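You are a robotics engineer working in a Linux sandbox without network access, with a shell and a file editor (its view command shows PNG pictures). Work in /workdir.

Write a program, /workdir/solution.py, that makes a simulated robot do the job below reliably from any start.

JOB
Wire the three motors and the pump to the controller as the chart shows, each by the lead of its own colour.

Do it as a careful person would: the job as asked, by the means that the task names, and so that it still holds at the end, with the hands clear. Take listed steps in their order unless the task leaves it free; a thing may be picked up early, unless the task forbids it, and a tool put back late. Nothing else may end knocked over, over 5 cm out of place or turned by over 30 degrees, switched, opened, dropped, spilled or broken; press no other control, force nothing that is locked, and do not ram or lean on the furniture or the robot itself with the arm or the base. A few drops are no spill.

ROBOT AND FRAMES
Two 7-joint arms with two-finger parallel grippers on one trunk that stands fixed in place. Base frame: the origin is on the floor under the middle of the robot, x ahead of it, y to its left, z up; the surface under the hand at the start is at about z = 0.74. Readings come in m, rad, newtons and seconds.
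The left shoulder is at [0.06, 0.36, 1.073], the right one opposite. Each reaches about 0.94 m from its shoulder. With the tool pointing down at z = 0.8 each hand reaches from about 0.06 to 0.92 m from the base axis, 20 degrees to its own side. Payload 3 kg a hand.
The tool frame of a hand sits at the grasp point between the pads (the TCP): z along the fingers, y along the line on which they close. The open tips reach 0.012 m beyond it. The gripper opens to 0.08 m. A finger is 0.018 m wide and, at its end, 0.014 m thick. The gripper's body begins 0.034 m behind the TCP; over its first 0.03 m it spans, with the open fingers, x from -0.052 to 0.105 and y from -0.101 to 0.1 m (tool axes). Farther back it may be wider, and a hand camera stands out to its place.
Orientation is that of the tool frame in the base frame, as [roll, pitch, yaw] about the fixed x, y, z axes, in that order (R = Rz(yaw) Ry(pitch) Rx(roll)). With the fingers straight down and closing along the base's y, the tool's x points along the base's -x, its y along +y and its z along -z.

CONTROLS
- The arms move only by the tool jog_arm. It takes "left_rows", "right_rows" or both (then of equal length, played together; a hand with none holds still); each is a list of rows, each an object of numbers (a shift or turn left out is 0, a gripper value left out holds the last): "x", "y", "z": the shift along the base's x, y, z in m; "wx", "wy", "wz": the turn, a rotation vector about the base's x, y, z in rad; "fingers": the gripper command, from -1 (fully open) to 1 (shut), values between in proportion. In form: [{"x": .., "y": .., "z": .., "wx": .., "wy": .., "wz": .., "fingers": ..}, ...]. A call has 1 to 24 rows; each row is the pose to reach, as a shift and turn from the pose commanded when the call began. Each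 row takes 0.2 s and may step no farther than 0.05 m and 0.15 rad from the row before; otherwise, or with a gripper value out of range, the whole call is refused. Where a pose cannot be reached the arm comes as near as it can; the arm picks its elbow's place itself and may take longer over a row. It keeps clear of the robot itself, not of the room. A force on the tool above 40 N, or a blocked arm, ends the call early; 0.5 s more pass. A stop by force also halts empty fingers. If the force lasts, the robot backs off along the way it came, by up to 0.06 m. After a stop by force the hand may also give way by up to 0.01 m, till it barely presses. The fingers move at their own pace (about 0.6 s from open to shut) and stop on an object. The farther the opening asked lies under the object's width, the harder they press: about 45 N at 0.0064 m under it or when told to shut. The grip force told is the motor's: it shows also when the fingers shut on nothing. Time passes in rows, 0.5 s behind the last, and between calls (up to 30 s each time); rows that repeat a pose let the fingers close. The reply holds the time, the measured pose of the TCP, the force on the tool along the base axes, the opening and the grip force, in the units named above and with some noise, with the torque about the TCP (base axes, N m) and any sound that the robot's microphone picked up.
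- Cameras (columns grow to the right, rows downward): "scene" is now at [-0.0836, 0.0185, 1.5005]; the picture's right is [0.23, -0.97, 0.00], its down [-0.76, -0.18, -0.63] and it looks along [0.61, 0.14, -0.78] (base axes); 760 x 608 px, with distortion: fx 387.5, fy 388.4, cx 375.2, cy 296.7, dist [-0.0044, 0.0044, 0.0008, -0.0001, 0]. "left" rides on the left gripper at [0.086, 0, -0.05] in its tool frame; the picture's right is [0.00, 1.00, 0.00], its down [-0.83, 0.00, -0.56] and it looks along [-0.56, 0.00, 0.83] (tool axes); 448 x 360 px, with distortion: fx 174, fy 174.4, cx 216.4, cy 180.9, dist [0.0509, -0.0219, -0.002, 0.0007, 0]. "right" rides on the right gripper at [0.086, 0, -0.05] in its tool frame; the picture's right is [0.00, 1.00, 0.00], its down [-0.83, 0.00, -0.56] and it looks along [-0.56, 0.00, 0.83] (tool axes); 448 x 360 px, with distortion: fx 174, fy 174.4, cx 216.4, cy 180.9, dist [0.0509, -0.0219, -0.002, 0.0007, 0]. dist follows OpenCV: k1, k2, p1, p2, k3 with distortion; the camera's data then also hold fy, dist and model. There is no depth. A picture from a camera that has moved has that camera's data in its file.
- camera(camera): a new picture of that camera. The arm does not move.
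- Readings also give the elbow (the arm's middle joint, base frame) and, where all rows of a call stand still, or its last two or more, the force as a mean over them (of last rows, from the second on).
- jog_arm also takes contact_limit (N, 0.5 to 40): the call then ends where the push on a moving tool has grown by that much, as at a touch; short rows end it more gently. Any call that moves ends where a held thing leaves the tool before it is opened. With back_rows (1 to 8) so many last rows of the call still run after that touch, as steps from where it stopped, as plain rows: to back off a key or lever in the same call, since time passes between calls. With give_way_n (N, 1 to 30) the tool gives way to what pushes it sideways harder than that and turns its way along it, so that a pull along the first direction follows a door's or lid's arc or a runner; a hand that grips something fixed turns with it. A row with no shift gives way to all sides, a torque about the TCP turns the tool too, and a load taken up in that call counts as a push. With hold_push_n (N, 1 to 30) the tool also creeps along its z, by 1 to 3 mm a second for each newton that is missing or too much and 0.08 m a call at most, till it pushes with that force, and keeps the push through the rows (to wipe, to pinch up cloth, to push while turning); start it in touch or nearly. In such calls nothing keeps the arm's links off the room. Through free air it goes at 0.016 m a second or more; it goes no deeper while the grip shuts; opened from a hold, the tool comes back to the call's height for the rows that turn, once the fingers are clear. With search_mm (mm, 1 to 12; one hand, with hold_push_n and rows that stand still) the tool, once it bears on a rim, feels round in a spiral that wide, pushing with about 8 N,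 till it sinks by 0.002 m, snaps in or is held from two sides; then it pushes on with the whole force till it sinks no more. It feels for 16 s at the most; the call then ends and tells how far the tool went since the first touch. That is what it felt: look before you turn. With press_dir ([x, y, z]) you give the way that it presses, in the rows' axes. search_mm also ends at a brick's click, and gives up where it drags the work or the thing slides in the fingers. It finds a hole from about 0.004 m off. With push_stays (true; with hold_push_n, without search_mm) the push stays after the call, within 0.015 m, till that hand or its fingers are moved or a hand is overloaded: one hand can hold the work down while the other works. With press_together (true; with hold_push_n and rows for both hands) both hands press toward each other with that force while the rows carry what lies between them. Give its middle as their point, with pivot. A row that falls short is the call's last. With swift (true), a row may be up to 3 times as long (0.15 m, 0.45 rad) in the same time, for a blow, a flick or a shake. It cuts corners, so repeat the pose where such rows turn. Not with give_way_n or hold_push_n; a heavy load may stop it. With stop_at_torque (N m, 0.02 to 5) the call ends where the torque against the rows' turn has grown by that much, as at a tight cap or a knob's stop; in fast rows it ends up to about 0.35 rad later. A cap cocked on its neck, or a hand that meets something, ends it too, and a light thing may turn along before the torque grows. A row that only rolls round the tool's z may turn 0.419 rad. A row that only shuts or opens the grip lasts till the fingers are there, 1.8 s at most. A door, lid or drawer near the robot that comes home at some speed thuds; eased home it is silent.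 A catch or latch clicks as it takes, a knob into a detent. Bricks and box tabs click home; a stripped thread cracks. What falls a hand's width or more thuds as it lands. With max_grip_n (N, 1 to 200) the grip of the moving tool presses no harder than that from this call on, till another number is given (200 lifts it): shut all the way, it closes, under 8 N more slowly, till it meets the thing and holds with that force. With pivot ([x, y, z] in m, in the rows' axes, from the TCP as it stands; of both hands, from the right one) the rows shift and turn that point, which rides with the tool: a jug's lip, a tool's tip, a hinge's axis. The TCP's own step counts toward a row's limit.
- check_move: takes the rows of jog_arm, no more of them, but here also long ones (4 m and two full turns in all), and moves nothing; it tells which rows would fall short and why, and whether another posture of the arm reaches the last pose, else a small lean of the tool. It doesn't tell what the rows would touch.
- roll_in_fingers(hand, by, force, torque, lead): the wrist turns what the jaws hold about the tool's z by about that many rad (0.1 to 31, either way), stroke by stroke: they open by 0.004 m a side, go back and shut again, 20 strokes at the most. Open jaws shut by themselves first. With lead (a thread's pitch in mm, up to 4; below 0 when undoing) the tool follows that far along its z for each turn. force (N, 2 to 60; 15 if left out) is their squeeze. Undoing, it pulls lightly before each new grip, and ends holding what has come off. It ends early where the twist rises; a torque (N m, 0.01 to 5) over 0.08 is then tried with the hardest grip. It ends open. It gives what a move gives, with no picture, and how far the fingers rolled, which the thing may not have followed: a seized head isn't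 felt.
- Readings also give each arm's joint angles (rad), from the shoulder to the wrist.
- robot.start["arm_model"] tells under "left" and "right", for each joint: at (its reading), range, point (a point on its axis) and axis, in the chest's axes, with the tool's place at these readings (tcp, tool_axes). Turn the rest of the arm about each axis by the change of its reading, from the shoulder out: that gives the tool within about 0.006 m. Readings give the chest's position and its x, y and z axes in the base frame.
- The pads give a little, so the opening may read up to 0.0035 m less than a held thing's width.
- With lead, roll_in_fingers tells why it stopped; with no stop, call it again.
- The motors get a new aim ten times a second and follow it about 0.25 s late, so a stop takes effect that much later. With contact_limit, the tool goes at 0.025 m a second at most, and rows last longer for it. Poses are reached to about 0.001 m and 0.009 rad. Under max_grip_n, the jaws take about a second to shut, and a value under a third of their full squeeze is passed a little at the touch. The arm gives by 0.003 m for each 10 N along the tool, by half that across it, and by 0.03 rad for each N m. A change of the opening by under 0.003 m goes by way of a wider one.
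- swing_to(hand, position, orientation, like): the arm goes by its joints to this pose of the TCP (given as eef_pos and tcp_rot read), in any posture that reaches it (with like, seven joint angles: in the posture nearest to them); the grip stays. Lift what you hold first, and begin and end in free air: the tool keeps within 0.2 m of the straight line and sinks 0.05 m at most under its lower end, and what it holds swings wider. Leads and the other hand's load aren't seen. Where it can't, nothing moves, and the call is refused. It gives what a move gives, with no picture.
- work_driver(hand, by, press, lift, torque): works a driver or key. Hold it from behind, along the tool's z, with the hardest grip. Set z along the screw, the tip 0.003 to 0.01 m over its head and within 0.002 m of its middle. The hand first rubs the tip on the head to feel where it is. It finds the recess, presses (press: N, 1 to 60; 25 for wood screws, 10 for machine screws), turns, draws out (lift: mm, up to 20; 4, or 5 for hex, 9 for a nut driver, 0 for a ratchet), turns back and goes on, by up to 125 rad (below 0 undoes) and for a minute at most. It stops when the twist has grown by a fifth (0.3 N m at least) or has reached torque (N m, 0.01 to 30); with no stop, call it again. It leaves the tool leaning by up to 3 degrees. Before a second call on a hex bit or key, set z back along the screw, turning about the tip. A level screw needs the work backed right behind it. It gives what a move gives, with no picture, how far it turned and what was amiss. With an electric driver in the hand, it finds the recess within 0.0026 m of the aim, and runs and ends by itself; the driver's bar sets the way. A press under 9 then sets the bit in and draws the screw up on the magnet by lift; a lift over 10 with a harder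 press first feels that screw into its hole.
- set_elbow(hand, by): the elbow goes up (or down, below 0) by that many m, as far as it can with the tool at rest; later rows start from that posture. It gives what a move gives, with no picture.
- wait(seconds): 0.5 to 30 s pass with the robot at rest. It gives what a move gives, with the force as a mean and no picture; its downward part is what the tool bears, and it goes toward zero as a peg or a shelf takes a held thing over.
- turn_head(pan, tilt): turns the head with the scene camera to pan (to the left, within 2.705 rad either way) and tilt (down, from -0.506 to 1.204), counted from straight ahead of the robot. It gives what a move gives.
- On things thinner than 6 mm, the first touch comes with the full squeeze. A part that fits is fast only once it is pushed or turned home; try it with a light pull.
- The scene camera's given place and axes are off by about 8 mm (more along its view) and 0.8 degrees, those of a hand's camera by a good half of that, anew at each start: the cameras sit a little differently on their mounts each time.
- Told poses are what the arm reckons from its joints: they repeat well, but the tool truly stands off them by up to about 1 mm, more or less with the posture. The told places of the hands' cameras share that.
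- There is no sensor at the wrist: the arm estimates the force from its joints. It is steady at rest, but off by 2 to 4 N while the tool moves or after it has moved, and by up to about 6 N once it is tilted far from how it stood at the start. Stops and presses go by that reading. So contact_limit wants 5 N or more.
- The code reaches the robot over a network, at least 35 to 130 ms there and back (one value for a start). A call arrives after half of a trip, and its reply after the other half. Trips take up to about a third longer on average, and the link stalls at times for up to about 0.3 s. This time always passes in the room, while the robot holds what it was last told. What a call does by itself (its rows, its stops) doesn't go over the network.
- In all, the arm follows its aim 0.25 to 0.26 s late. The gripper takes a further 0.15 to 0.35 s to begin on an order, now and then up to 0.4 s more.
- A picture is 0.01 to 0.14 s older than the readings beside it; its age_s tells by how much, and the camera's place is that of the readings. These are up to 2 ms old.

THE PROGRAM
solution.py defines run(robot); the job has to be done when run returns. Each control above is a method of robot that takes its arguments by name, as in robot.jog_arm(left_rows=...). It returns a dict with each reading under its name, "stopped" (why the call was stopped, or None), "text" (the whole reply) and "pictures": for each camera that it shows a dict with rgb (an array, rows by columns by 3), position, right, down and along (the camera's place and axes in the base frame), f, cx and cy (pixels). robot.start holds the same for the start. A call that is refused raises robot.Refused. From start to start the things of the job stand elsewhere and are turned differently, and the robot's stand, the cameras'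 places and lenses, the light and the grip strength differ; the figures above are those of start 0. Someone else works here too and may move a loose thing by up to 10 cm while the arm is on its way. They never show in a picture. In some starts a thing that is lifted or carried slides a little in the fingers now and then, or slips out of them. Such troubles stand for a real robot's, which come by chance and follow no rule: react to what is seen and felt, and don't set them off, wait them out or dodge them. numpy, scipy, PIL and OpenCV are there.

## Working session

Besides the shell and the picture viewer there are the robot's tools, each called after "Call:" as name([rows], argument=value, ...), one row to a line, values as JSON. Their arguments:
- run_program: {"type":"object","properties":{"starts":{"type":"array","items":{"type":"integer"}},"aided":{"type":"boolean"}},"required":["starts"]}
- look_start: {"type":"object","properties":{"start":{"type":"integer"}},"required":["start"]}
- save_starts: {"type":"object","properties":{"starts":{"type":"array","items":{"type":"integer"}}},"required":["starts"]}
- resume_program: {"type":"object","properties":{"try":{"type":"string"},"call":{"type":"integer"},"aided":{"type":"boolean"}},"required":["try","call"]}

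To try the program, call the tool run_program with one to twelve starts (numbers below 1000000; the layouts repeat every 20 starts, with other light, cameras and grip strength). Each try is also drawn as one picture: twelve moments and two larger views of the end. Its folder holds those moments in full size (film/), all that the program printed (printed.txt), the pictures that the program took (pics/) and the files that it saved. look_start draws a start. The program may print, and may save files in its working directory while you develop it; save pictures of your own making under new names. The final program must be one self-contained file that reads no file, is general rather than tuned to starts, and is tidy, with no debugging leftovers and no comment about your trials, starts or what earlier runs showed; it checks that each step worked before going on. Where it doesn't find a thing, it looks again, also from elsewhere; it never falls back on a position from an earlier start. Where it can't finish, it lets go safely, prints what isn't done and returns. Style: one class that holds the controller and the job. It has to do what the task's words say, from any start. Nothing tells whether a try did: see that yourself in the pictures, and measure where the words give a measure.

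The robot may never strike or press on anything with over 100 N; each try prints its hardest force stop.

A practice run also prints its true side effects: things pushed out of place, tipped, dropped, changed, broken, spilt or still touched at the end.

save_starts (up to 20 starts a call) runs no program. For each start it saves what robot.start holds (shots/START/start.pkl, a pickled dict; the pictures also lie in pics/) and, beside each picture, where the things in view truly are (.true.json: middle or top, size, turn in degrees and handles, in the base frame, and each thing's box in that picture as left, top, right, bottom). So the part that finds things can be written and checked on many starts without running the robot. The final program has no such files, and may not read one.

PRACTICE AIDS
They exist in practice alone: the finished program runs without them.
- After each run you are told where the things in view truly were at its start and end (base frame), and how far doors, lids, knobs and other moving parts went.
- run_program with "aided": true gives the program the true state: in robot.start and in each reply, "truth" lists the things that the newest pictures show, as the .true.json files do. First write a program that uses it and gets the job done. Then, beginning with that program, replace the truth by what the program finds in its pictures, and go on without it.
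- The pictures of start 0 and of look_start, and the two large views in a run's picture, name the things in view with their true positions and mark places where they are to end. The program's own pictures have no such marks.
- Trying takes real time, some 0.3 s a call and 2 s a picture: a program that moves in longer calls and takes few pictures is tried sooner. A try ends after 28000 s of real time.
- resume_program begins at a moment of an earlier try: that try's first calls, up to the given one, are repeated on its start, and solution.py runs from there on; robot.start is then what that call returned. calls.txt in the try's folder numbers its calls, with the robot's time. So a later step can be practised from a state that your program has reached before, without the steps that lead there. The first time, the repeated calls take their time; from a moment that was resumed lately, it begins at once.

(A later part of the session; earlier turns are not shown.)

```bash
cd /workdir && ls && cat src/a_vision.py
```

```text
base_dev.py
flt.py
lib.py
mont.py
pics
runs
shots
show.py
solution.py
src
start0
t1.py
t2.py
t3.py
v
"""Wire the three motors and the pump to the controller, each by the lead of its own colour.

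The chart joins every device to the controller socket of the same colour. The program
measures the eight sockets with the hand cameras, calibrating these on the way, and then
takes the plugs one at a time: look, grasp, check the grasp, push home, try with a pull.
A plug that cannot be grasped squarely where it lies is first laid where it can.

A tool pose is the array [x, y, z, yaw, tilt]: at yaw 0 the hand's camera looks along the
base's x, and a positive tilt swings the fingertips ahead. A plug's own x points along its
nose and its y across its width. Lengths are in metres and angles in radians.
"""
import itertools
from types import SimpleNamespace as Record

import cv2
import numpy as np
from scipy.optimize import least_squares
from scipy.spatial.transform import Rotation

COLOURS = ("red", "blue", "yellow", "green")
SIDE = {"left": 1, "right": -1}
UP = np.array([0.0, 0.0, 1.0])

# The parts, as boxes given by their lowest and highest corner.
BODY = np.array([[-0.012, -0.009, -0.007], [0.012, 0.009, 0.007]])
NOSE = np.array([[0.012, -0.006, -0.003], [0.021, 0.006, 0.003]])
BOOT = np.array([[-0.021, -0.003, -0.003], [-0.012, 0.003, 0.003]])
FRAME = np.array([[0.0, -0.0131, -0.0111], [0.0, 0.0131, 0.0111]])
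BENCH_Z = 0.74
SOCKET_HEIGHT = 0.045
WOOD = np.array([1.0, 0.83, 0.60])


# ---------------------------------------------------------------- geometry

def wrapped(angle):
    return (angle + np.pi) % (2 * np.pi) - np.pi


def heading(yaw):
    return np.array([np.cos(yaw), np.sin(yaw), 0.0])


def yaw_of(vector):
    return np.arctan2(vector[1], vector[0])


def turned(yaw, pitch=0.0, roll=0.0):
    return Rotation.from_euler("xyz", [roll, pitch, yaw]).as_matrix()


def tool_axes(pose):
    return turned(pose[3], -pose[4]) * [-1, 1, -1]


def shifted(pose, shift):
    return np.r_[pose[:3] + shift, pose[3:]]


def corners(box):
    return np.array(list(itertools.product(*box.T)))


def in_world(thing, points):
    return thing.centre + points @ thing.axes.T


def in_frame(thing, points):
    return (points - thing.centre) @ thing.axes


def nudged(thing, change):
    """A copy of a thing, shifted and turned by six numbers in its own axes."""
    axes = thing.axes @ Rotation.from_rotvec(change[3:]).as_matrix()
    return Record(**{**vars(thing), "centre": in_world(thing, change[:3]), "axes": axes})


def box_distance(box, points):
    return np.linalg.norm(points - np.clip(points, box[0], box[1]), axis=-1)


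def lattice(box, spacing):
    """Points that fill a box."""
    ticks = [np.linspace(a, b, int(np.ceil((b - a) / spacing)) + 1) for a, b in np.transpose(box)]
    return np.stack(np.meshgrid(*ticks, indexing="ij"), -1).reshape(-1, 3)


# ---------------------------------------------------------------- pictures

def project(view, points):
    seen = in_frame(view, points)
    depth = np.maximum(seen[..., 2], 1e-3)
    x, y = np.clip(seen[..., 0] / depth, -5, 5), np.clip(seen[..., 1] / depth, -5, 5)
    r2 = np.minimum(x * x + y * y, 3.0)
    k1, k2, p1, p2, k3 = view.dist
    gain = 1 + r2 * (k1 + r2 * (k2 + r2 * k3))
    bent = np.stack([x * gain + 2 * p1 * x * y + p2 * (r2 + 2 * x * x),
                     y * gain + 2 * p2 * x * y + p1 * (r2 + 2 * y * y)], -1)
    return bent * np.diag(view.matrix)[:2] + view.matrix[:2, 2]


def ray(view, pixel):
    flat = cv2.undistortPoints(np.array([[pixel]], float), view.matrix, view.dist).ravel()
    return view.axes @ np.r_[flat, 1.0]


def sample(image, pixels):
    """The image's values at a two-dimensional array of pixels; 0 outside it."""
    return cv2.remap(image, pixels.astype(np.float32), None, cv2.INTER_LINEAR)


def ramp(value, zero, one):
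    return np.clip((value - zero) / (one - zero), 0, 1)


def wood_colour(rgb):
    """The colour of the bench in a picture."""
    hue, sat, value = cv2.split(cv2.cvtColor(rgb, cv2.COLOR_RGB2HSV))
    wooden = (hue > 20) & (hue < 50) & (sat > 0.27) & (sat < 0.6) & (value > 0.25)
    return np.median(rgb[wooden], axis=0) if wooden.sum() > 500 else 0.55 * WOOD


def colour_layers(rgb):
    """How much each pixel looks like a lead, the bench, a pale nose or a dark part."""
    hue, sat, value = cv2.split(cv2.cvtColor(cv2.GaussianBlur(rgb, (0, 0), 0.7), cv2.COLOR_RGB2HSV))
    value = value / float(wood_colour(rgb)[0])

    def near(middle, span):
        return ramp(np.abs((hue - middle + 180) % 360 - 180), span + 4, span - 4)

    vivid = ramp(sat * value, 0.07, 0.15)
    layers = {"red": np.minimum(near(357, 18), ramp(sat, 0.38, 0.52)),
              "blue": np.minimum(near(222, 28), ramp(sat, 0.28, 0.44)),
              "green": np.minimum(near(132, 45), ramp(sat, 0.26, 0.42)),
              "yellow": np.minimum(near(47, 12), ramp(sat * hue / 60, 0.36, 0.48))}
    layers = {colour: np.minimum(layer, vivid) for colour, layer in layers.items()}
    plain = 1 - np.max(list(layers.values()), axis=0)
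    layers["pale"] = ramp(sat, 0.33, 0.18) * ramp(value, 0.45, 0.7)
    layers["dark"] = ramp(value, 0.7, 0.45) * plain
    layers["wood"] = near(35, 16) * ramp(sat, 0.15, 0.25) * ramp(value, 0.3, 0.42) * plain
    layers["seen"] = np.ones_like(plain)
    return layers


def outline_hits(view, thing, box, reach):
    """Points on a box's outline, its normals there, and where the picture has that edge."""
    local = corners(box)
    pixels = project(view, in_world(thing, local))
    hull = cv2.convexHull(pixels.astype(np.float32), returnPoints=False).ravel()
    points, normals = [], []
    for a, b in zip(hull, np.roll(hull, -1)):
        edge = pixels[b] - pixels[a]
        length = max(np.linalg.norm(edge), 1e-6)
        normal = np.array([edge[1], -edge[0]]) / length
        normal *= np.sign(normal @ (pixels[a] - pixels.mean(0)))
        for share in np.linspace(0.12, 0.88, int(np.clip(length / 2, 2, 12))):
            points.append(local[a] + share * (local[b] - local[a]))
            normals.append(normal)
    points, normals = np.array(points), np.array(normals)
    start = project(view, in_world(thing, points))

    def across(image, steps):
        return sample(image, start[:, None] + steps[..., None] * normals[:, None])

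    steps = np.arange(-reach, reach + 0.01, 0.25)
    inside = across(view.layers[thing.colour], steps[None]) > 0.5
    gaps = np.where(inside[:, :-1] & ~inside[:, 1:], np.abs(steps[:-1]), np.inf)
    rough = steps[gaps.argmin(1)] + 0.125
    window = rough[:, None] + np.linspace(-2, 2, 17)
    profile = across(view.rgb, window)
    outer = profile[:, -3:].mean(1, keepdims=True)
    contrast = profile[:, :3].mean(1, keepdims=True) - outer
    filled = ((profile - outer) * contrast).sum(2) / ((contrast ** 2).sum(2) + 1e-6)
    hits = start + (rough + 4.25 * (np.clip(filled, 0, 1).mean(1) - 0.5))[:, None] * normals
    found = np.isfinite(gaps.min(1)) & (across(view.layers["seen"], window).min(1) > 0.99)
    return Record(points=points[found], normals=normals[found], pixels=hits[found], tried=len(found))


def edge_misses(view, thing, hits):
    return ((project(view, in_world(thing, hits.points)) - hits.pixels) * hits.normals).sum(1)


def tempered(misses, scale):
    """Residuals in which outliers count for little."""
    return np.sign(misses) * np.sqrt(np.log1p((misses / scale) ** 2))


def fit_plug(views, plug, freedom, reaches=(4, 2.5, 1.5)):
    """Move a plug until its outline fits the views; `fit` is the share of it that does."""
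    change, freedom = np.zeros(6), np.array(freedom)
    rounded = BODY - 0.00015 * np.sign(BODY)

    def misses(change, all_hits):
        moved = nudged(plug, change * freedom)
        return np.concatenate([edge_misses(view, moved, hits) for view, hits in zip(views, all_hits)])

    for reach in reaches:
        all_hits = [outline_hits(view, nudged(plug, change * freedom), rounded, reach) for view in views]
        change = least_squares(lambda x: np.r_[tempered(misses(x, all_hits), reach / 2), x], change).x
    fitted = nudged(plug, change * freedom)
    fitted.fit = (np.abs(misses(change, all_hits)) < 0.9).sum() / sum(hits.tried for hits in all_hits)
    return fitted


def plug_stencil(axes, sight, size):
    """Weights on the lead, pale and dark layers that a plug leaves in a millimetre plan."""
    def shadow(box):
        points = corners(box) @ axes.T
        flat = (points - np.outer(points[:, 2] / sight[2], sight))[:, 1::-1] * 1000 + size // 2
        image = np.zeros((size, size), np.uint8)
        return cv2.fillConvexPoly(image, cv2.convexHull(np.int32(np.round(flat * 8))), 1, shift=3) > 0

    body, nose, boot = shadow(BODY - 0.0004 * np.sign(BODY)), shadow(NOSE), shadow(BOOT)
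    if axes[:, 0] @ sight < 0:
        body, boot = body & ~nose, boot & ~body
    else:
        body, nose = body & ~boot, nose & ~body
    rim = (cv2.dilate(np.uint8(body), np.ones((7, 7), np.uint8)) > 0) & ~body
    return np.dstack([body / body.sum() - 0.5 * rim / rim.sum(),
                      0.5 * (nose - 0.5 * boot) / max(nose.sum(), 50),
                      0.3 * (boot - 0.2 * nose) / max(boot.sum(), 30)]).astype(np.float32)


def match_plug(view, colour, near, span):
    """The lying plug that best explains the picture within span millimetres of a point."""
    size = 65
    ticks = np.arange(-(size // 2) - span, size // 2 + span + 1) / 1000
    grid = near + np.stack(np.meshgrid(ticks, ticks, [0.0], indexing="ij"), -1)[:, :, 0]
    plan = sample(np.dstack([view.layers[name] for name in (colour, "pale", "dark")]), project(view, grid))
    best = None
    for yaw in np.radians(np.arange(0, 360, 10)):
        scores = cv2.matchTemplate(plan, plug_stencil(turned(yaw), near - view.centre, size), cv2.TM_CCORR)
        _, score, _, (column, row) = cv2.minMaxLoc(scores)
        if best is None or score > best.score:
            centre = grid[row + size // 2, column + size // 2]
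            best = Record(colour=colour, centre=centre, axes=turned(yaw), score=score)
    return best


def frame_blobs(view):
    """Coloured patches of a socket's size on a dark face."""
    blobs = []
    for colour in COLOURS:
        mask = np.uint8(view.layers[colour] > 0.5)
        for contour in cv2.findContours(mask, cv2.RETR_EXTERNAL, cv2.CHAIN_APPROX_NONE)[0]:
            if len(contour) < 12:
                continue
            patch = cv2.fillConvexPoly(np.zeros_like(mask), cv2.convexHull(contour), 1)
            rim = cv2.dilate(patch, np.ones((7, 7), np.uint8)) > cv2.dilate(patch, np.ones((3, 3), np.uint8))
            pixel = np.argwhere(patch).mean(0)[::-1]
            sight = ray(view, pixel)
            if view.layers["dark"][rim].mean() < 0.7 or sight[2] > -0.05:
                continue
            centre = view.centre + sight * (BENCH_Z + SOCKET_HEIGHT - view.centre[2]) / sight[2]
            outline = cv2.convexHull(np.float32(project(view, centre + corners(FRAME))))
            shared = cv2.intersectConvexConvex(outline, np.float32(cv2.convexHull(contour)))[0]
            if shared > 0.35 * max(cv2.contourArea(outline), patch.sum()):
                blobs.append(Record(colour=colour, centre=centre, pixel=pixel))
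    return blobs


def adjust(views, sockets):
    """Solve for a camera's error on its mount and for the sockets' places together."""
    freedom = np.r_[[0.003] * 3, [0.006] * 3, [0.03] * 3 * len(sockets)]

    def state(x):
        x = x * freedom
        return ([nudged(view, x[:6]) for view in views],
                [nudged(socket, np.r_[shift, 0, 0, 0]) for socket, shift in zip(sockets, x[6:].reshape(-1, 3))])

    def blob_residuals(x, pairs):
        cameras, frames = state(x)
        misses = [project(cameras[i], frames[j].centre) - pixel for i, j, pixel in pairs]
        return np.r_[6 * tempered(np.ravel(misses), 4.0), x]

    def edge_residuals(x, pairs):
        cameras, frames = state(x)
        misses = [tempered(edge_misses(cameras[i], frames[j], hits), 0.6) for i, j, hits in pairs]
        return np.concatenate(misses + [x])

    pairs = [(i, j, blob.pixel) for i, view in enumerate(views) for blob in frame_blobs(view)
             for j, socket in enumerate(sockets)
             if blob.colour == socket.colour and np.linalg.norm(blob.centre - socket.centre) < 0.08]
    x = least_squares(blob_residuals, np.zeros(len(freedom)), args=(pairs,)).x
    for reach in (3, 1.5):
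        cameras, frames = state(x)
        pairs = [(i, j, outline_hits(camera, frame, FRAME, reach)) for i, camera in enumerate(cameras)
                 for j, frame in enumerate(frames) if np.linalg.norm(frame.centre - camera.centre) < 0.33]
        pairs = [(i, j, hits) for i, j, hits in pairs if len(hits.points) > 0.6 * hits.tried]
        x = least_squares(edge_residuals, x, args=(pairs,), max_nfev=15).x
    sightings = [sum(j == index for _, j, _ in pairs) for index in range(len(sockets))]
    return (x * freedom)[:6], [frame.centre for frame in state(x)[1]], sightings
```

```bash
cd /workdir && cat src/b_control.py src/x_survey.py; cat t3.py; cat lib.py show.py
```

```text
# ---------------------------------------------------------------- the hand

PALM = np.vstack([lattice([[-0.021, -0.102, -0.034], [0.021, 0.102, -0.034]], 0.009),
                  lattice([[-0.032, -0.104, -0.064], [0.032, 0.104, -0.064]], 0.07),
                  lattice([[-0.052, -0.016, -0.064], [-0.021, 0.016, -0.034]], 0.011),
                  lattice([[0.077, -0.012, -0.056], [0.095, 0.012, -0.044]], 0.007),
                  lattice([[0.105, -0.012, -0.059], [0.105, 0.012, -0.059]], 0.007)])
FINGERTIP = lattice([[-0.009, 0.0, -0.004], [0.009, 0.015, 0.012]], 0.004)


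def fingertips(opening):
    one = FINGERTIP + [0, opening / 2, 0]
    return np.vstack([one, one * [1, -1, 1]])


def tip_depth(tilt):
    """How far the fingertips reach below the TCP."""
    return 0.012 * np.cos(tilt) + 0.009 * abs(np.sin(tilt))


def shoulder(hand):
    return np.array([0.06, 0.36 * SIDE[hand], 1.073])


def spare_reach(hand, pose):
    """How much farther the arm could comfortably stretch at a pose."""
    along = tool_axes(pose)[:, 2]
    span = pose[:3] - 0.207 * along - shoulder(hand)
    across = np.linalg.norm(span - (span @ along) * along) - 0.088
    return 0.695 - np.hypot(across, span @ along)


def wrist_yaw(hand, point, yaw):
    """The same direction as yaw within the wrist's range, or None."""
    middle = yaw_of(point - shoulder(hand)) - 0.785 * SIDE[hand]
    turn = wrapped(yaw - middle)
    return middle + turn if abs(turn) < 2.85 else None


def within_reach(hand, pose):
    """The pose, drawn toward the shoulder as far as need be."""
    while spare_reach(hand, pose) < 0:
        pose = shifted(pose, 0.005 * heading(yaw_of(shoulder(hand) - pose[:3])))
    return pose


class Wiring:
    """The arms' controller and the wiring job."""

    def __init__(self, robot):
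        self.robot = robot
        self.reply = robot.start
        self.pose = {hand: np.zeros(5) for hand in SIDE}
        self.axes = {}
        for hand in SIDE:
            self.adopt_measured(hand)
        self.mount = {camera: np.zeros(6) for camera in robot.start["pictures"]}
        self.balance = {}
        self.sounds = []
        self.stand = None
        self.sockets = []
        self.active = None
        self.intent = None
        self.setbacks = dict.fromkeys(COLOURS, 0)

    # ------------------------------------------------------------ control

    def tool(self, hand):
        """The measured tool frame."""
        return Record(centre=np.array(self.reply[hand + "_eef_pos"]),
                      axes=Rotation.from_euler("xyz", self.reply[hand + "_tcp_rot"]).as_matrix())

    def opening(self, hand):
        return self.reply[hand + "_opening"]

    def adopt_measured(self, hand):
        tool = self.tool(hand)
        ahead, yaw = -tool.axes[:, 0], self.pose[hand][3]
        self.pose[hand] = np.r_[tool.centre, yaw + wrapped(yaw_of(ahead) - yaw), np.arcsin(ahead[2])]
        self.axes[hand] = tool.axes

    def jog(self, hand, poses, opening=None, **options):
        """Play poses as the rows of one call; true if nothing stopped it."""
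        rows = []
        for pose in poses:
            turn = Rotation.from_matrix(tool_axes(pose) @ self.axes[hand].T).as_rotvec()
            values = np.r_[pose[:3] - self.pose[hand][:3], turn].tolist()
            rows.append(dict(zip(("x", "y", "z", "wx", "wy", "wz"), values)))
            if opening is not None:
                rows[-1]["fingers"] = float(np.clip(1 - opening / 0.04, -1, 1))
        self.reply = self.robot.jog_arm(**{hand + "_rows": rows}, **options)
        self.sounds += [line for line in self.reply["text"].splitlines() if line.startswith("heard")]
        if self.reply["stopped"] or "hold_push_n" in options:
            self.adopt_measured(hand)
        else:
            self.pose[hand], self.axes[hand] = np.array(poses[-1]), tool_axes(poses[-1])
        return not self.reply["stopped"]

    def move(self, hand, *waypoints, speed=0.2, **options):
        """Go through the waypoints in straight lines; true if nothing stopped the arm."""
        poses = [self.pose[hand]]
        for goal in waypoints:
            change = goal - poses[-1]
            rows = max(np.linalg.norm(change[:3]) / (0.2 * speed), np.linalg.norm(change[3:]) / 0.12, 1)
            poses += list(np.linspace(poses[-1], goal, int(np.ceil(rows)) + 1)[1:])
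        return all(self.jog(hand, poses[first:first + 22], **options) for first in range(1, len(poses), 22))

    def glide(self, hand, *waypoints, **options):
        """A move through free air, after which the book-kept pose is trued up."""
        arrived = self.move(hand, *waypoints, **options)
        self.pose[hand][:3] += 0.5 * (self.tool(hand).centre - self.pose[hand][:3])
        return arrived

    def travel(self, hand, goal, **options):
        """Go to a pose by a way that keeps above the leads and the devices."""
        start = self.pose[hand]
        way = [np.r_[pose[:2], max(pose[2], BENCH_Z + 0.085), pose[3:]] for pose in (start, goal)]
        return self.glide(hand, *way, goal, **options)

    def rise(self, hand, height, **options):
        return self.glide(hand, shifted(self.pose[hand], height * UP), speed=0.06, **options)

    def grip(self, hand, opening, force=200):
        return self.jog(hand, [self.pose[hand]], opening, max_grip_n=force)

    def park(self, hand):
        self.travel(hand, np.array([0.36, 0.48 * SIDE[hand], BENCH_Z + 0.27, 0, 0]))

    def use(self, hand):
        """Give the bench to one hand."""
        if self.active != hand:
            self.park("left" if hand == "right" else "right")
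            self.active = hand

    def heard(self, sound):
        return any(sound in line for line in self.sounds)

    def look(self, camera):
        picture = self.robot.camera(camera=camera)["pictures"][camera]
        rgb = picture["rgb"].astype(np.float32) / 255
        if camera not in self.balance:
            gains = WOOD / wood_colour(rgb)
            self.balance[camera] = np.float32(gains / gains[1])
        rgb *= self.balance[camera]
        axes = np.transpose([picture["right"], picture["down"], picture["along"]])
        matrix = np.array([[picture["f"], 0, picture["cx"]],
                           [0, picture.get("fy", picture["f"]), picture["cy"]], [0, 0, 1.0]])
        view = Record(rgb=rgb, layers=colour_layers(rgb), matrix=matrix,
                      dist=np.array(picture.get("dist", np.zeros(5)), float),
                      centre=np.array(picture["position"], float), axes=Rotation.from_matrix(axes).as_matrix())
        return nudged(view, self.mount[camera])

    def look_from(self, hand, pose):
        self.travel(hand, within_reach(hand, pose), opening=0.08)
        return self.look(hand)

    # ------------------------------------------------------------ the sockets

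    def at_stand(self, gap, left, height, yaw=0.0, tilt=0.0):
        """A tool pose by its gap to the sockets' faces, its place along them and its height."""
        point = in_world(self.stand, np.array([-gap, left, height]))
        return np.r_[point, yaw + yaw_of(self.stand.axes[:, 0]), tilt]

    def set_stand(self):
        """Lay the stand's frame on the bench under the sockets, with x leading into them."""
        centres = np.array([socket.centre for socket in self.sockets])
        slope = np.polyfit(centres[:, 1], centres[:, 0], 1)[0]
        self.stand = Record(centre=centres.mean(0) - SOCKET_HEIGHT * UP, axes=turned(-np.arctan(slope)))
        for socket in self.sockets:
            socket.axes = self.stand.axes

    @staticmethod
    def socket_row(blobs):
        """Two sockets of each colour among the blobs that stand in one row, from right to left."""
        centres = np.array([blob.centre for blob in blobs])
        row = []
        for a, b in itertools.combinations(centres, 2):
            if abs(a[1] - b[1]) > max(0.2, 2 * abs(a[0] - b[0])):
                off = np.abs((centres - a) @ heading(yaw_of(b - a) + np.pi / 2))
                row = max(row, [blob for blob, miss in zip(blobs, off) if miss < 0.03], key=len)
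        sockets = []
        for colour in COLOURS:
            rest = np.array([blob.centre for blob in row if blob.colour == colour])
            for _ in range(2):
                if not len(rest):
                    return []
                apart = np.abs(rest[:, 1, None] - rest[:, 1])
                apart = apart[(apart < 0.025).sum(1).argmax()]
                sockets.append(Record(colour=colour, centre=np.median(rest[apart < 0.025], axis=0),
                                      places={}, filled=False))
                rest = rest[apart > 0.06]
        return sorted(sockets, key=lambda socket: socket.centre[1])

    def find_stand(self):
        blobs = []
        for x, y, height in ((0.47, 0.16, 0.17), (0.53, 0.24, 0.15), (0.42, 0.05, 0.15), (0.55, 0.05, 0.2)):
            for hand, side in SIDE.items():
                self.use(hand)
                blobs += frame_blobs(self.look_from(hand, np.array([x, side * y, BENCH_Z + height, 0, 0.45])))
            self.sockets = self.socket_row(blobs)
            if self.sockets:
                self.set_stand()
                return True
        return False

    def measure_sockets(self, hand):
        """Calibrate a hand's camera and measure the sockets that this hand can serve."""
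        self.use(hand)
        side = SIDE[hand]
        ordered = self.sockets[::side]
        outer = np.mean([in_frame(self.stand, socket.centre)[1] for socket in ordered[6:]])
        views = []
        for aside in (0.0, 0.03, -0.03):
            for gap, left, height, yaw, tilt in (
                    (0.10, outer, 0.13, 0, 0.1), (0.08, outer, 0.09, -0.3 * side, 0.45),
                    (0.09, 0.07 * side, 0.12, -0.8 * side, 0.25), (0.08, 0, 0.085, 0, 0.5),
                    (0.07, 0, 0.13, 0, -0.1), (0.09, -0.04 * side, 0.12, 0.8 * side, 0.25)):
                views.append(self.look_from(hand, self.at_stand(gap, left + aside, height, yaw, tilt)))
            mount, centres, sightings = adjust(views, ordered)
            if min(sightings[2:]) >= 2:
                self.mount[hand] = mount
                for socket, centre in zip(ordered[2:], centres[2:]):
                    socket.places[hand] = centre
                return True
        return False

    def survey_stand(self):
        for _ in range(2):
            self.mount = dict.fromkeys(self.mount, np.zeros(6))
            if self.find_stand() and all(self.measure_sockets(hand) for hand in ("right", "left")):
                for socket in self.sockets:
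                    socket.centre = np.mean(list(socket.places.values()), axis=0)
                self.set_stand()
                return True
        return False


def run(robot):
    import pickle,time
    np.set_printoptions(precision=4,suppress=True,linewidth=200)
    w=Wiring(robot); t0=time.process_time()
    ok=w.survey_stand(); print('ok',ok,time.process_time()-t0)
    if ok:
        print('stand',w.stand.centre,np.degrees(yaw_of(w.stand.axes[:,0])))
        for h in SIDE:
            print(h,w.mount[h]*1e3); print(' '.join(s.colour[0]+str((in_frame(w.stand,s.places[h])*1e3).round(1)) for s in w.sockets if h in s.places))
        out=[]
        cam=robot.camera; last={}
        class P:
            def __getattr__(s,k): return getattr(robot,k)
            def camera(s,**k):
                r=cam(**k); last.update(r); return r
        w.robot=P()
        def keep(tag,h,v): out.append((tag,h,last['pictures'][h],last['truth']))
        for h in ('left','right'):
            w.use(h)
            for y in (.12,-.12): keep('over',h,w.look_from(h,w.at_stand(.11,y*SIDE[h],.17,0,-.3)))
            T=[t for t in out[-1][3] if 'plug' in t['name'] and t['name'][0] in ('ry' if h=='left' else 'bg')]
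            for t in T[1:3]:
                yaw=wrist_yaw(h,np.array(t['centre']),np.radians(t['yaw']+90))
                keep('nadir',h,w.look_from(h,np.r_[t['centre']+.05*heading(yaw)+.085*UP,yaw,-.15]))
                w.glide(h,np.r_[t['centre']+.055*UP,yaw,0],opening=.03); keep('hover',h,w.look(h))
        pickle.dump(dict(views=out,mount=w.mount,balance=w.balance,stand=w.stand,sockets=w.sockets),open('data.pkl','wb'))
    print(' '*2500)
from lib import *
from scipy.optimize import least_squares
from scipy.ndimage import map_coordinates, gaussian_filter1d
np.set_printoptions(precision=4,suppress=True,linewidth=200)
S={i:pickle.load(open(f'runs/002_start0/snap_{i}.pkl','rb')) for i in range(1,15)}
P={i:S[i]['pic'] for i in S}
HUE={'r':(2,14,.5),'y':(45,10,.6),'g':(135,35,.35),'b':(221,22,.35)}
def masks(rgb):
    hsv=cv2.cvtColor(cv2.GaussianBlur(rgb.astype(np.float32)/255,(0,0),.7),cv2.COLOR_RGB2HSV)
    return {k:((np.abs((hsv[...,0]-h+180)%360-180)<w)&(hsv[...,1]>s)&(hsv[...,1]*hsv[...,2]>.07)).astype(np.uint8) for k,(h,w,s) in HUE.items()}
def hits(img,pts,nrm,reach=2.5):
    t=np.arange(-reach,reach+.01,.25)
    q=pts[:,None]+t[None,:,None]*nrm[:,None]
    pr=np.stack([map_coordinates(img[...,c].astype(float),[q[...,1],q[...,0]],order=1) for c in range(3)],-1)
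    dv=pr[:,:3].mean(1)-pr[:,-3:].mean(1)
    s=np.einsum('ntc,nc->nt',pr-pr[:,-3:].mean(1)[:,None],dv)/(dv**2).sum(1)[:,None]
    off=np.clip(s,0,1).mean(1)*(2*reach+.25)-reach-.125
    return pts+off[:,None]*nrm
def quads(rgb):
    out=[]
    for k,m in masks(rgb).items():
        cs,hi=cv2.findContours(m,cv2.RETR_CCOMP,cv2.CHAIN_APPROX_NONE)
        for c,h in zip(cs,hi[0] if hi is not None else []):
            if h[3]>=0 or h[2]<0 or cv2.contourArea(c)<100: continue
            hull=cv2.convexHull(c)
            if cv2.contourArea(c)<.88*cv2.contourArea(hull): continue
            q=cv2.approxPolyN(hull.astype(np.float32),4).reshape(-1,2)
            ctr=q.mean(0)
            if m[int(ctr[1]+.5),int(ctr[0]+.5)]: continue
            for it in range(3):
                L=[]
                for i in range(4):
                    a,b=q[i],q[(i+1)%4];n=np.array([b[1]-a[1],a[0]-b[0]]);n/=np.linalg.norm(n)
                    if n@(a-ctr)<0:n=-n
                    p=hits(rgb,a+np.linspace(.2,.8,10)[:,None]*(b-a),np.tile(n,(10,1)),2)
                    vx,vy,x,y=cv2.fitLine(p.astype(np.float32),cv2.DIST_L2,0,.01,.01).ravel()
                    L.append(np.cross([x,y,1],[x+vx,y+vy,1]))
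                q=np.array([np.cross(L[i-1],L[i]) for i in range(4)]);q=q[:,:2]/q[:,2:]
            out.append((k,q))
    return out
Y={'rM':.404,'bM':.294,'yC':.167,'rC':.131,'gC':.095,'bC':.059,'yM':-.066,'gM':-.176}
names=list(Y);obs=[]
for i in (1,2,3,4,6,7,8,12):
    for k,q in quads(P[i]['rgb']):
        d=rays(P[i],q);o=P[i]['position'];X=o+d*((.68-o[0])/d[:,0])[:,None]
        c=X.mean(0);n=min([n for n in names if n[0]==k],key=lambda n:abs(Y[n]-c[1]))
        print(i,n,c,np.ptp(X,axis=0))
        obs.append((i,names.index(n),np.sign(X-c)*[0,1,1],q))
def cam(p,x):
    R=CR(p);q=dict(p);q['position']=p['position']+R@x[:3];R=R@Rot.from_rotvec(x[3:6]).as_matrix()
    q['right'],q['down'],q['along']=R.T;return q
def res(x):
    r=[x[:3]/.003*.1,x[3:6]/.006*.1]
    for i,j,sg,q in obs:
        r.append((proj(cam(P[i],x),x[8+3*j:11+3*j]+sg*[0,x[6]/2,x[7]/2])-q).ravel())
    return np.concatenate(r)
x0=np.r_[np.zeros(6),.026,.022,np.ravel([[.68,Y[n],.789] for n in names])]
r=least_squares(res,x0,x_scale=.001,loss='soft_l1',f_scale=.3)
print(r.x[:8],np.std(r.fun));print(r.x[8:].reshape(-1,3))
print(np.sqrt(np.diag(np.linalg.inv(r.jac.T@r.jac)))[:14]*.15)
pickle.dump({i:cam(P[i],r.x) for i in P},open('v/cal.pkl','wb'))
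import numpy as np, cv2, pickle
from scipy.spatial.transform import Rotation as Rot
def K(p): return np.array([[p['f'],0,p['cx']],[0,p.get('fy',p['f']),p['cy']],[0,0,1.]])
def CR(p):
    M=np.array([p['right'],p['down'],p['along']],float).T
    u,_,vt=np.linalg.svd(M); return u@vt
def rays(p,uv):
    uv=np.asarray(uv,float).reshape(-1,1,2)
    n=cv2.undistortPointsIter(uv,K(p),np.array(p['dist'],float),None,None,(3,50,1e-9)).reshape(-1,2)
    d=np.c_[n,np.ones(len(n))]@CR(p).T
    return d/np.linalg.norm(d,axis=1,keepdims=True)
def onz(p,uv,z):
    d=rays(p,uv); o=np.array(p['position']); return o+d*((z-o[2])/d[:,2])[:,None]
def proj(p,X):
    X=(np.asarray(X,float).reshape(-1,3)-np.array(p['position']))@CR(p)
    return cv2.projectPoints(X,np.zeros(3),np.zeros(3),K(p),np.array(p['dist'],float))[0].reshape(-1,2)
def tri(obs):
    A=np.zeros((3,3));b=np.zeros(3)
    for p,uv in obs:
        d=rays(p,uv)[0];M=np.eye(3)-np.outer(d,d);A+=M;b+=M@np.array(p['position'])
    return np.linalg.solve(A,b)
def rect(p,o,a,b,na,nb,res,gain=1.5,tick=.001):
    A,B=np.meshgrid((np.arange(na)-na/2)*res,(np.arange(nb)-nb/2)*res)
    X=np.array(o)+A[...,None]*np.array(a)+B[...,None]*np.array(b)
    uv=proj(p,X).reshape(nb,na,2).astype(np.float32)
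    im=cv2.remap(p['rgb'][:,:,::-1].copy(),uv[...,0],uv[...,1],cv2.INTER_CUBIC)
    im=np.clip(im*gain,0,255).astype(np.uint8)
    for k in range(-80,81):
        x=int(na/2+k*tick/res);y=int(nb/2+k*tick/res);L=(24 if k==0 else 14) if k%5==0 else 6
        cv2.line(im,(x,0),(x,L),(255,0,255));cv2.line(im,(0,y),(L,y),(255,0,255))
    return im
import sys,pickle,cv2,numpy as np
def load(f):
    if f.endswith('.pkl'): return pickle.load(open(f,'rb'))['pic']['rgb'][:,:,::-1].copy()
    return cv2.imread(f)
sc=float(sys.argv[1]); nc=int(sys.argv[2])
ims=[]
for f in sys.argv[3:]:
    im=cv2.resize(load(f),None,fx=sc,fy=sc,interpolation=cv2.INTER_CUBIC if sc>=1 else cv2.INTER_AREA)
    cv2.putText(im,f.split('/')[-1],(5,15),0,.5,(255,0,255),1); ims.append(im)
H=max(i.shape[0] for i in ims);W=max(i.shape[1] for i in ims)
nr=(len(ims)+nc-1)//nc
o=np.zeros((H*nr,W*nc,3),np.uint8)
for k,i in enumerate(ims): o[k//nc*H:k//nc*H+i.shape[0],k%nc*W:k%nc*W+i.shape[1]]=i
cv2.imwrite('v/z.png',o)
```

```bash
cd /workdir && ls runs | tail -12 && ls runs/008_start6 runs/008_start6/pics | head -60 && cat runs/008_start6/printed.txt | head -5 && cat runs/008_start6/pics/005*.json
```

```text
005_start20
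005_start40
006_start0
006_start60
007_start14
007_start6
008_start11
008_start12
008_start15
008_start19
008_start6
008_start7
runs/008_start6:
calls.txt
film
film.png
pics
printed.txt
solution.py

runs/008_start6/pics:
000_left.json
000_left.png
000_right.json
000_right.png
000_scene.json
000_scene.png
004_left.json
004_left.png
008_right.json
008_right.png
010_right.json
010_right.png
012_right.json
012_right.png
015_right.json
015_right.png
017_right.json
017_right.png
019_right.json
019_right.png
022_right.json
022_right.png
024_right.json
024_right.png
027_right.json
027_right.png
029_right.json
029_right.png
031_right.json
031_right.png
034_right.json
034_right.png
036_right.json
036_right.png
039_right.json
039_right.png
041_right.json
041_right.png
043_right.json
043_right.png
046_right.json
046_right.png
048_right.json
048_right.png
050_right.json
050_right.png
054_left.json
054_left.png
058_right.json
058_right.png
061_right.json
ok False 25.194737162
                                                                                                                                                                                                                                                                                                                                                                                                                                                                                                                                                                                                                                                                                                                                                                                                                                                                                                                                                                                                                                                                                                                                                                                                                                                                                                                                                                                                                                                                               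                                                                                                                                                                                                                                                                                                                                                                                                                                                                                                                                                                                                                                                                                                                                                                                                                                                                                                                                                                                                                                                                                                                     cat: 'runs/008_start6/pics/005*.json': No such file or directory
```

```bash
cd /workdir && cat runs/008_start6/pics/004_left.json; cd runs/008_start6/pics; cd /workdir; python3 show.py 1 3 $(ls runs/008_start6/pics/0{04,08,10,12,15,17,19,22,24}_*.png)
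```

```text
{"position": [0.3696, 0.1584, 0.9176], "right": [0.0015, 1.0, 0.0049], "down": [0.5005, -0.005, 0.8657], "along": [0.8657, 0.0012, -0.5005], "f": 174.0, "cx": 216.4, "cy": 180.9, "fy": 174.4, "dist": [0.0509, -0.0219, -0.002, 0.0007, 0], "model": "radial", "age_s": 0.067}
```

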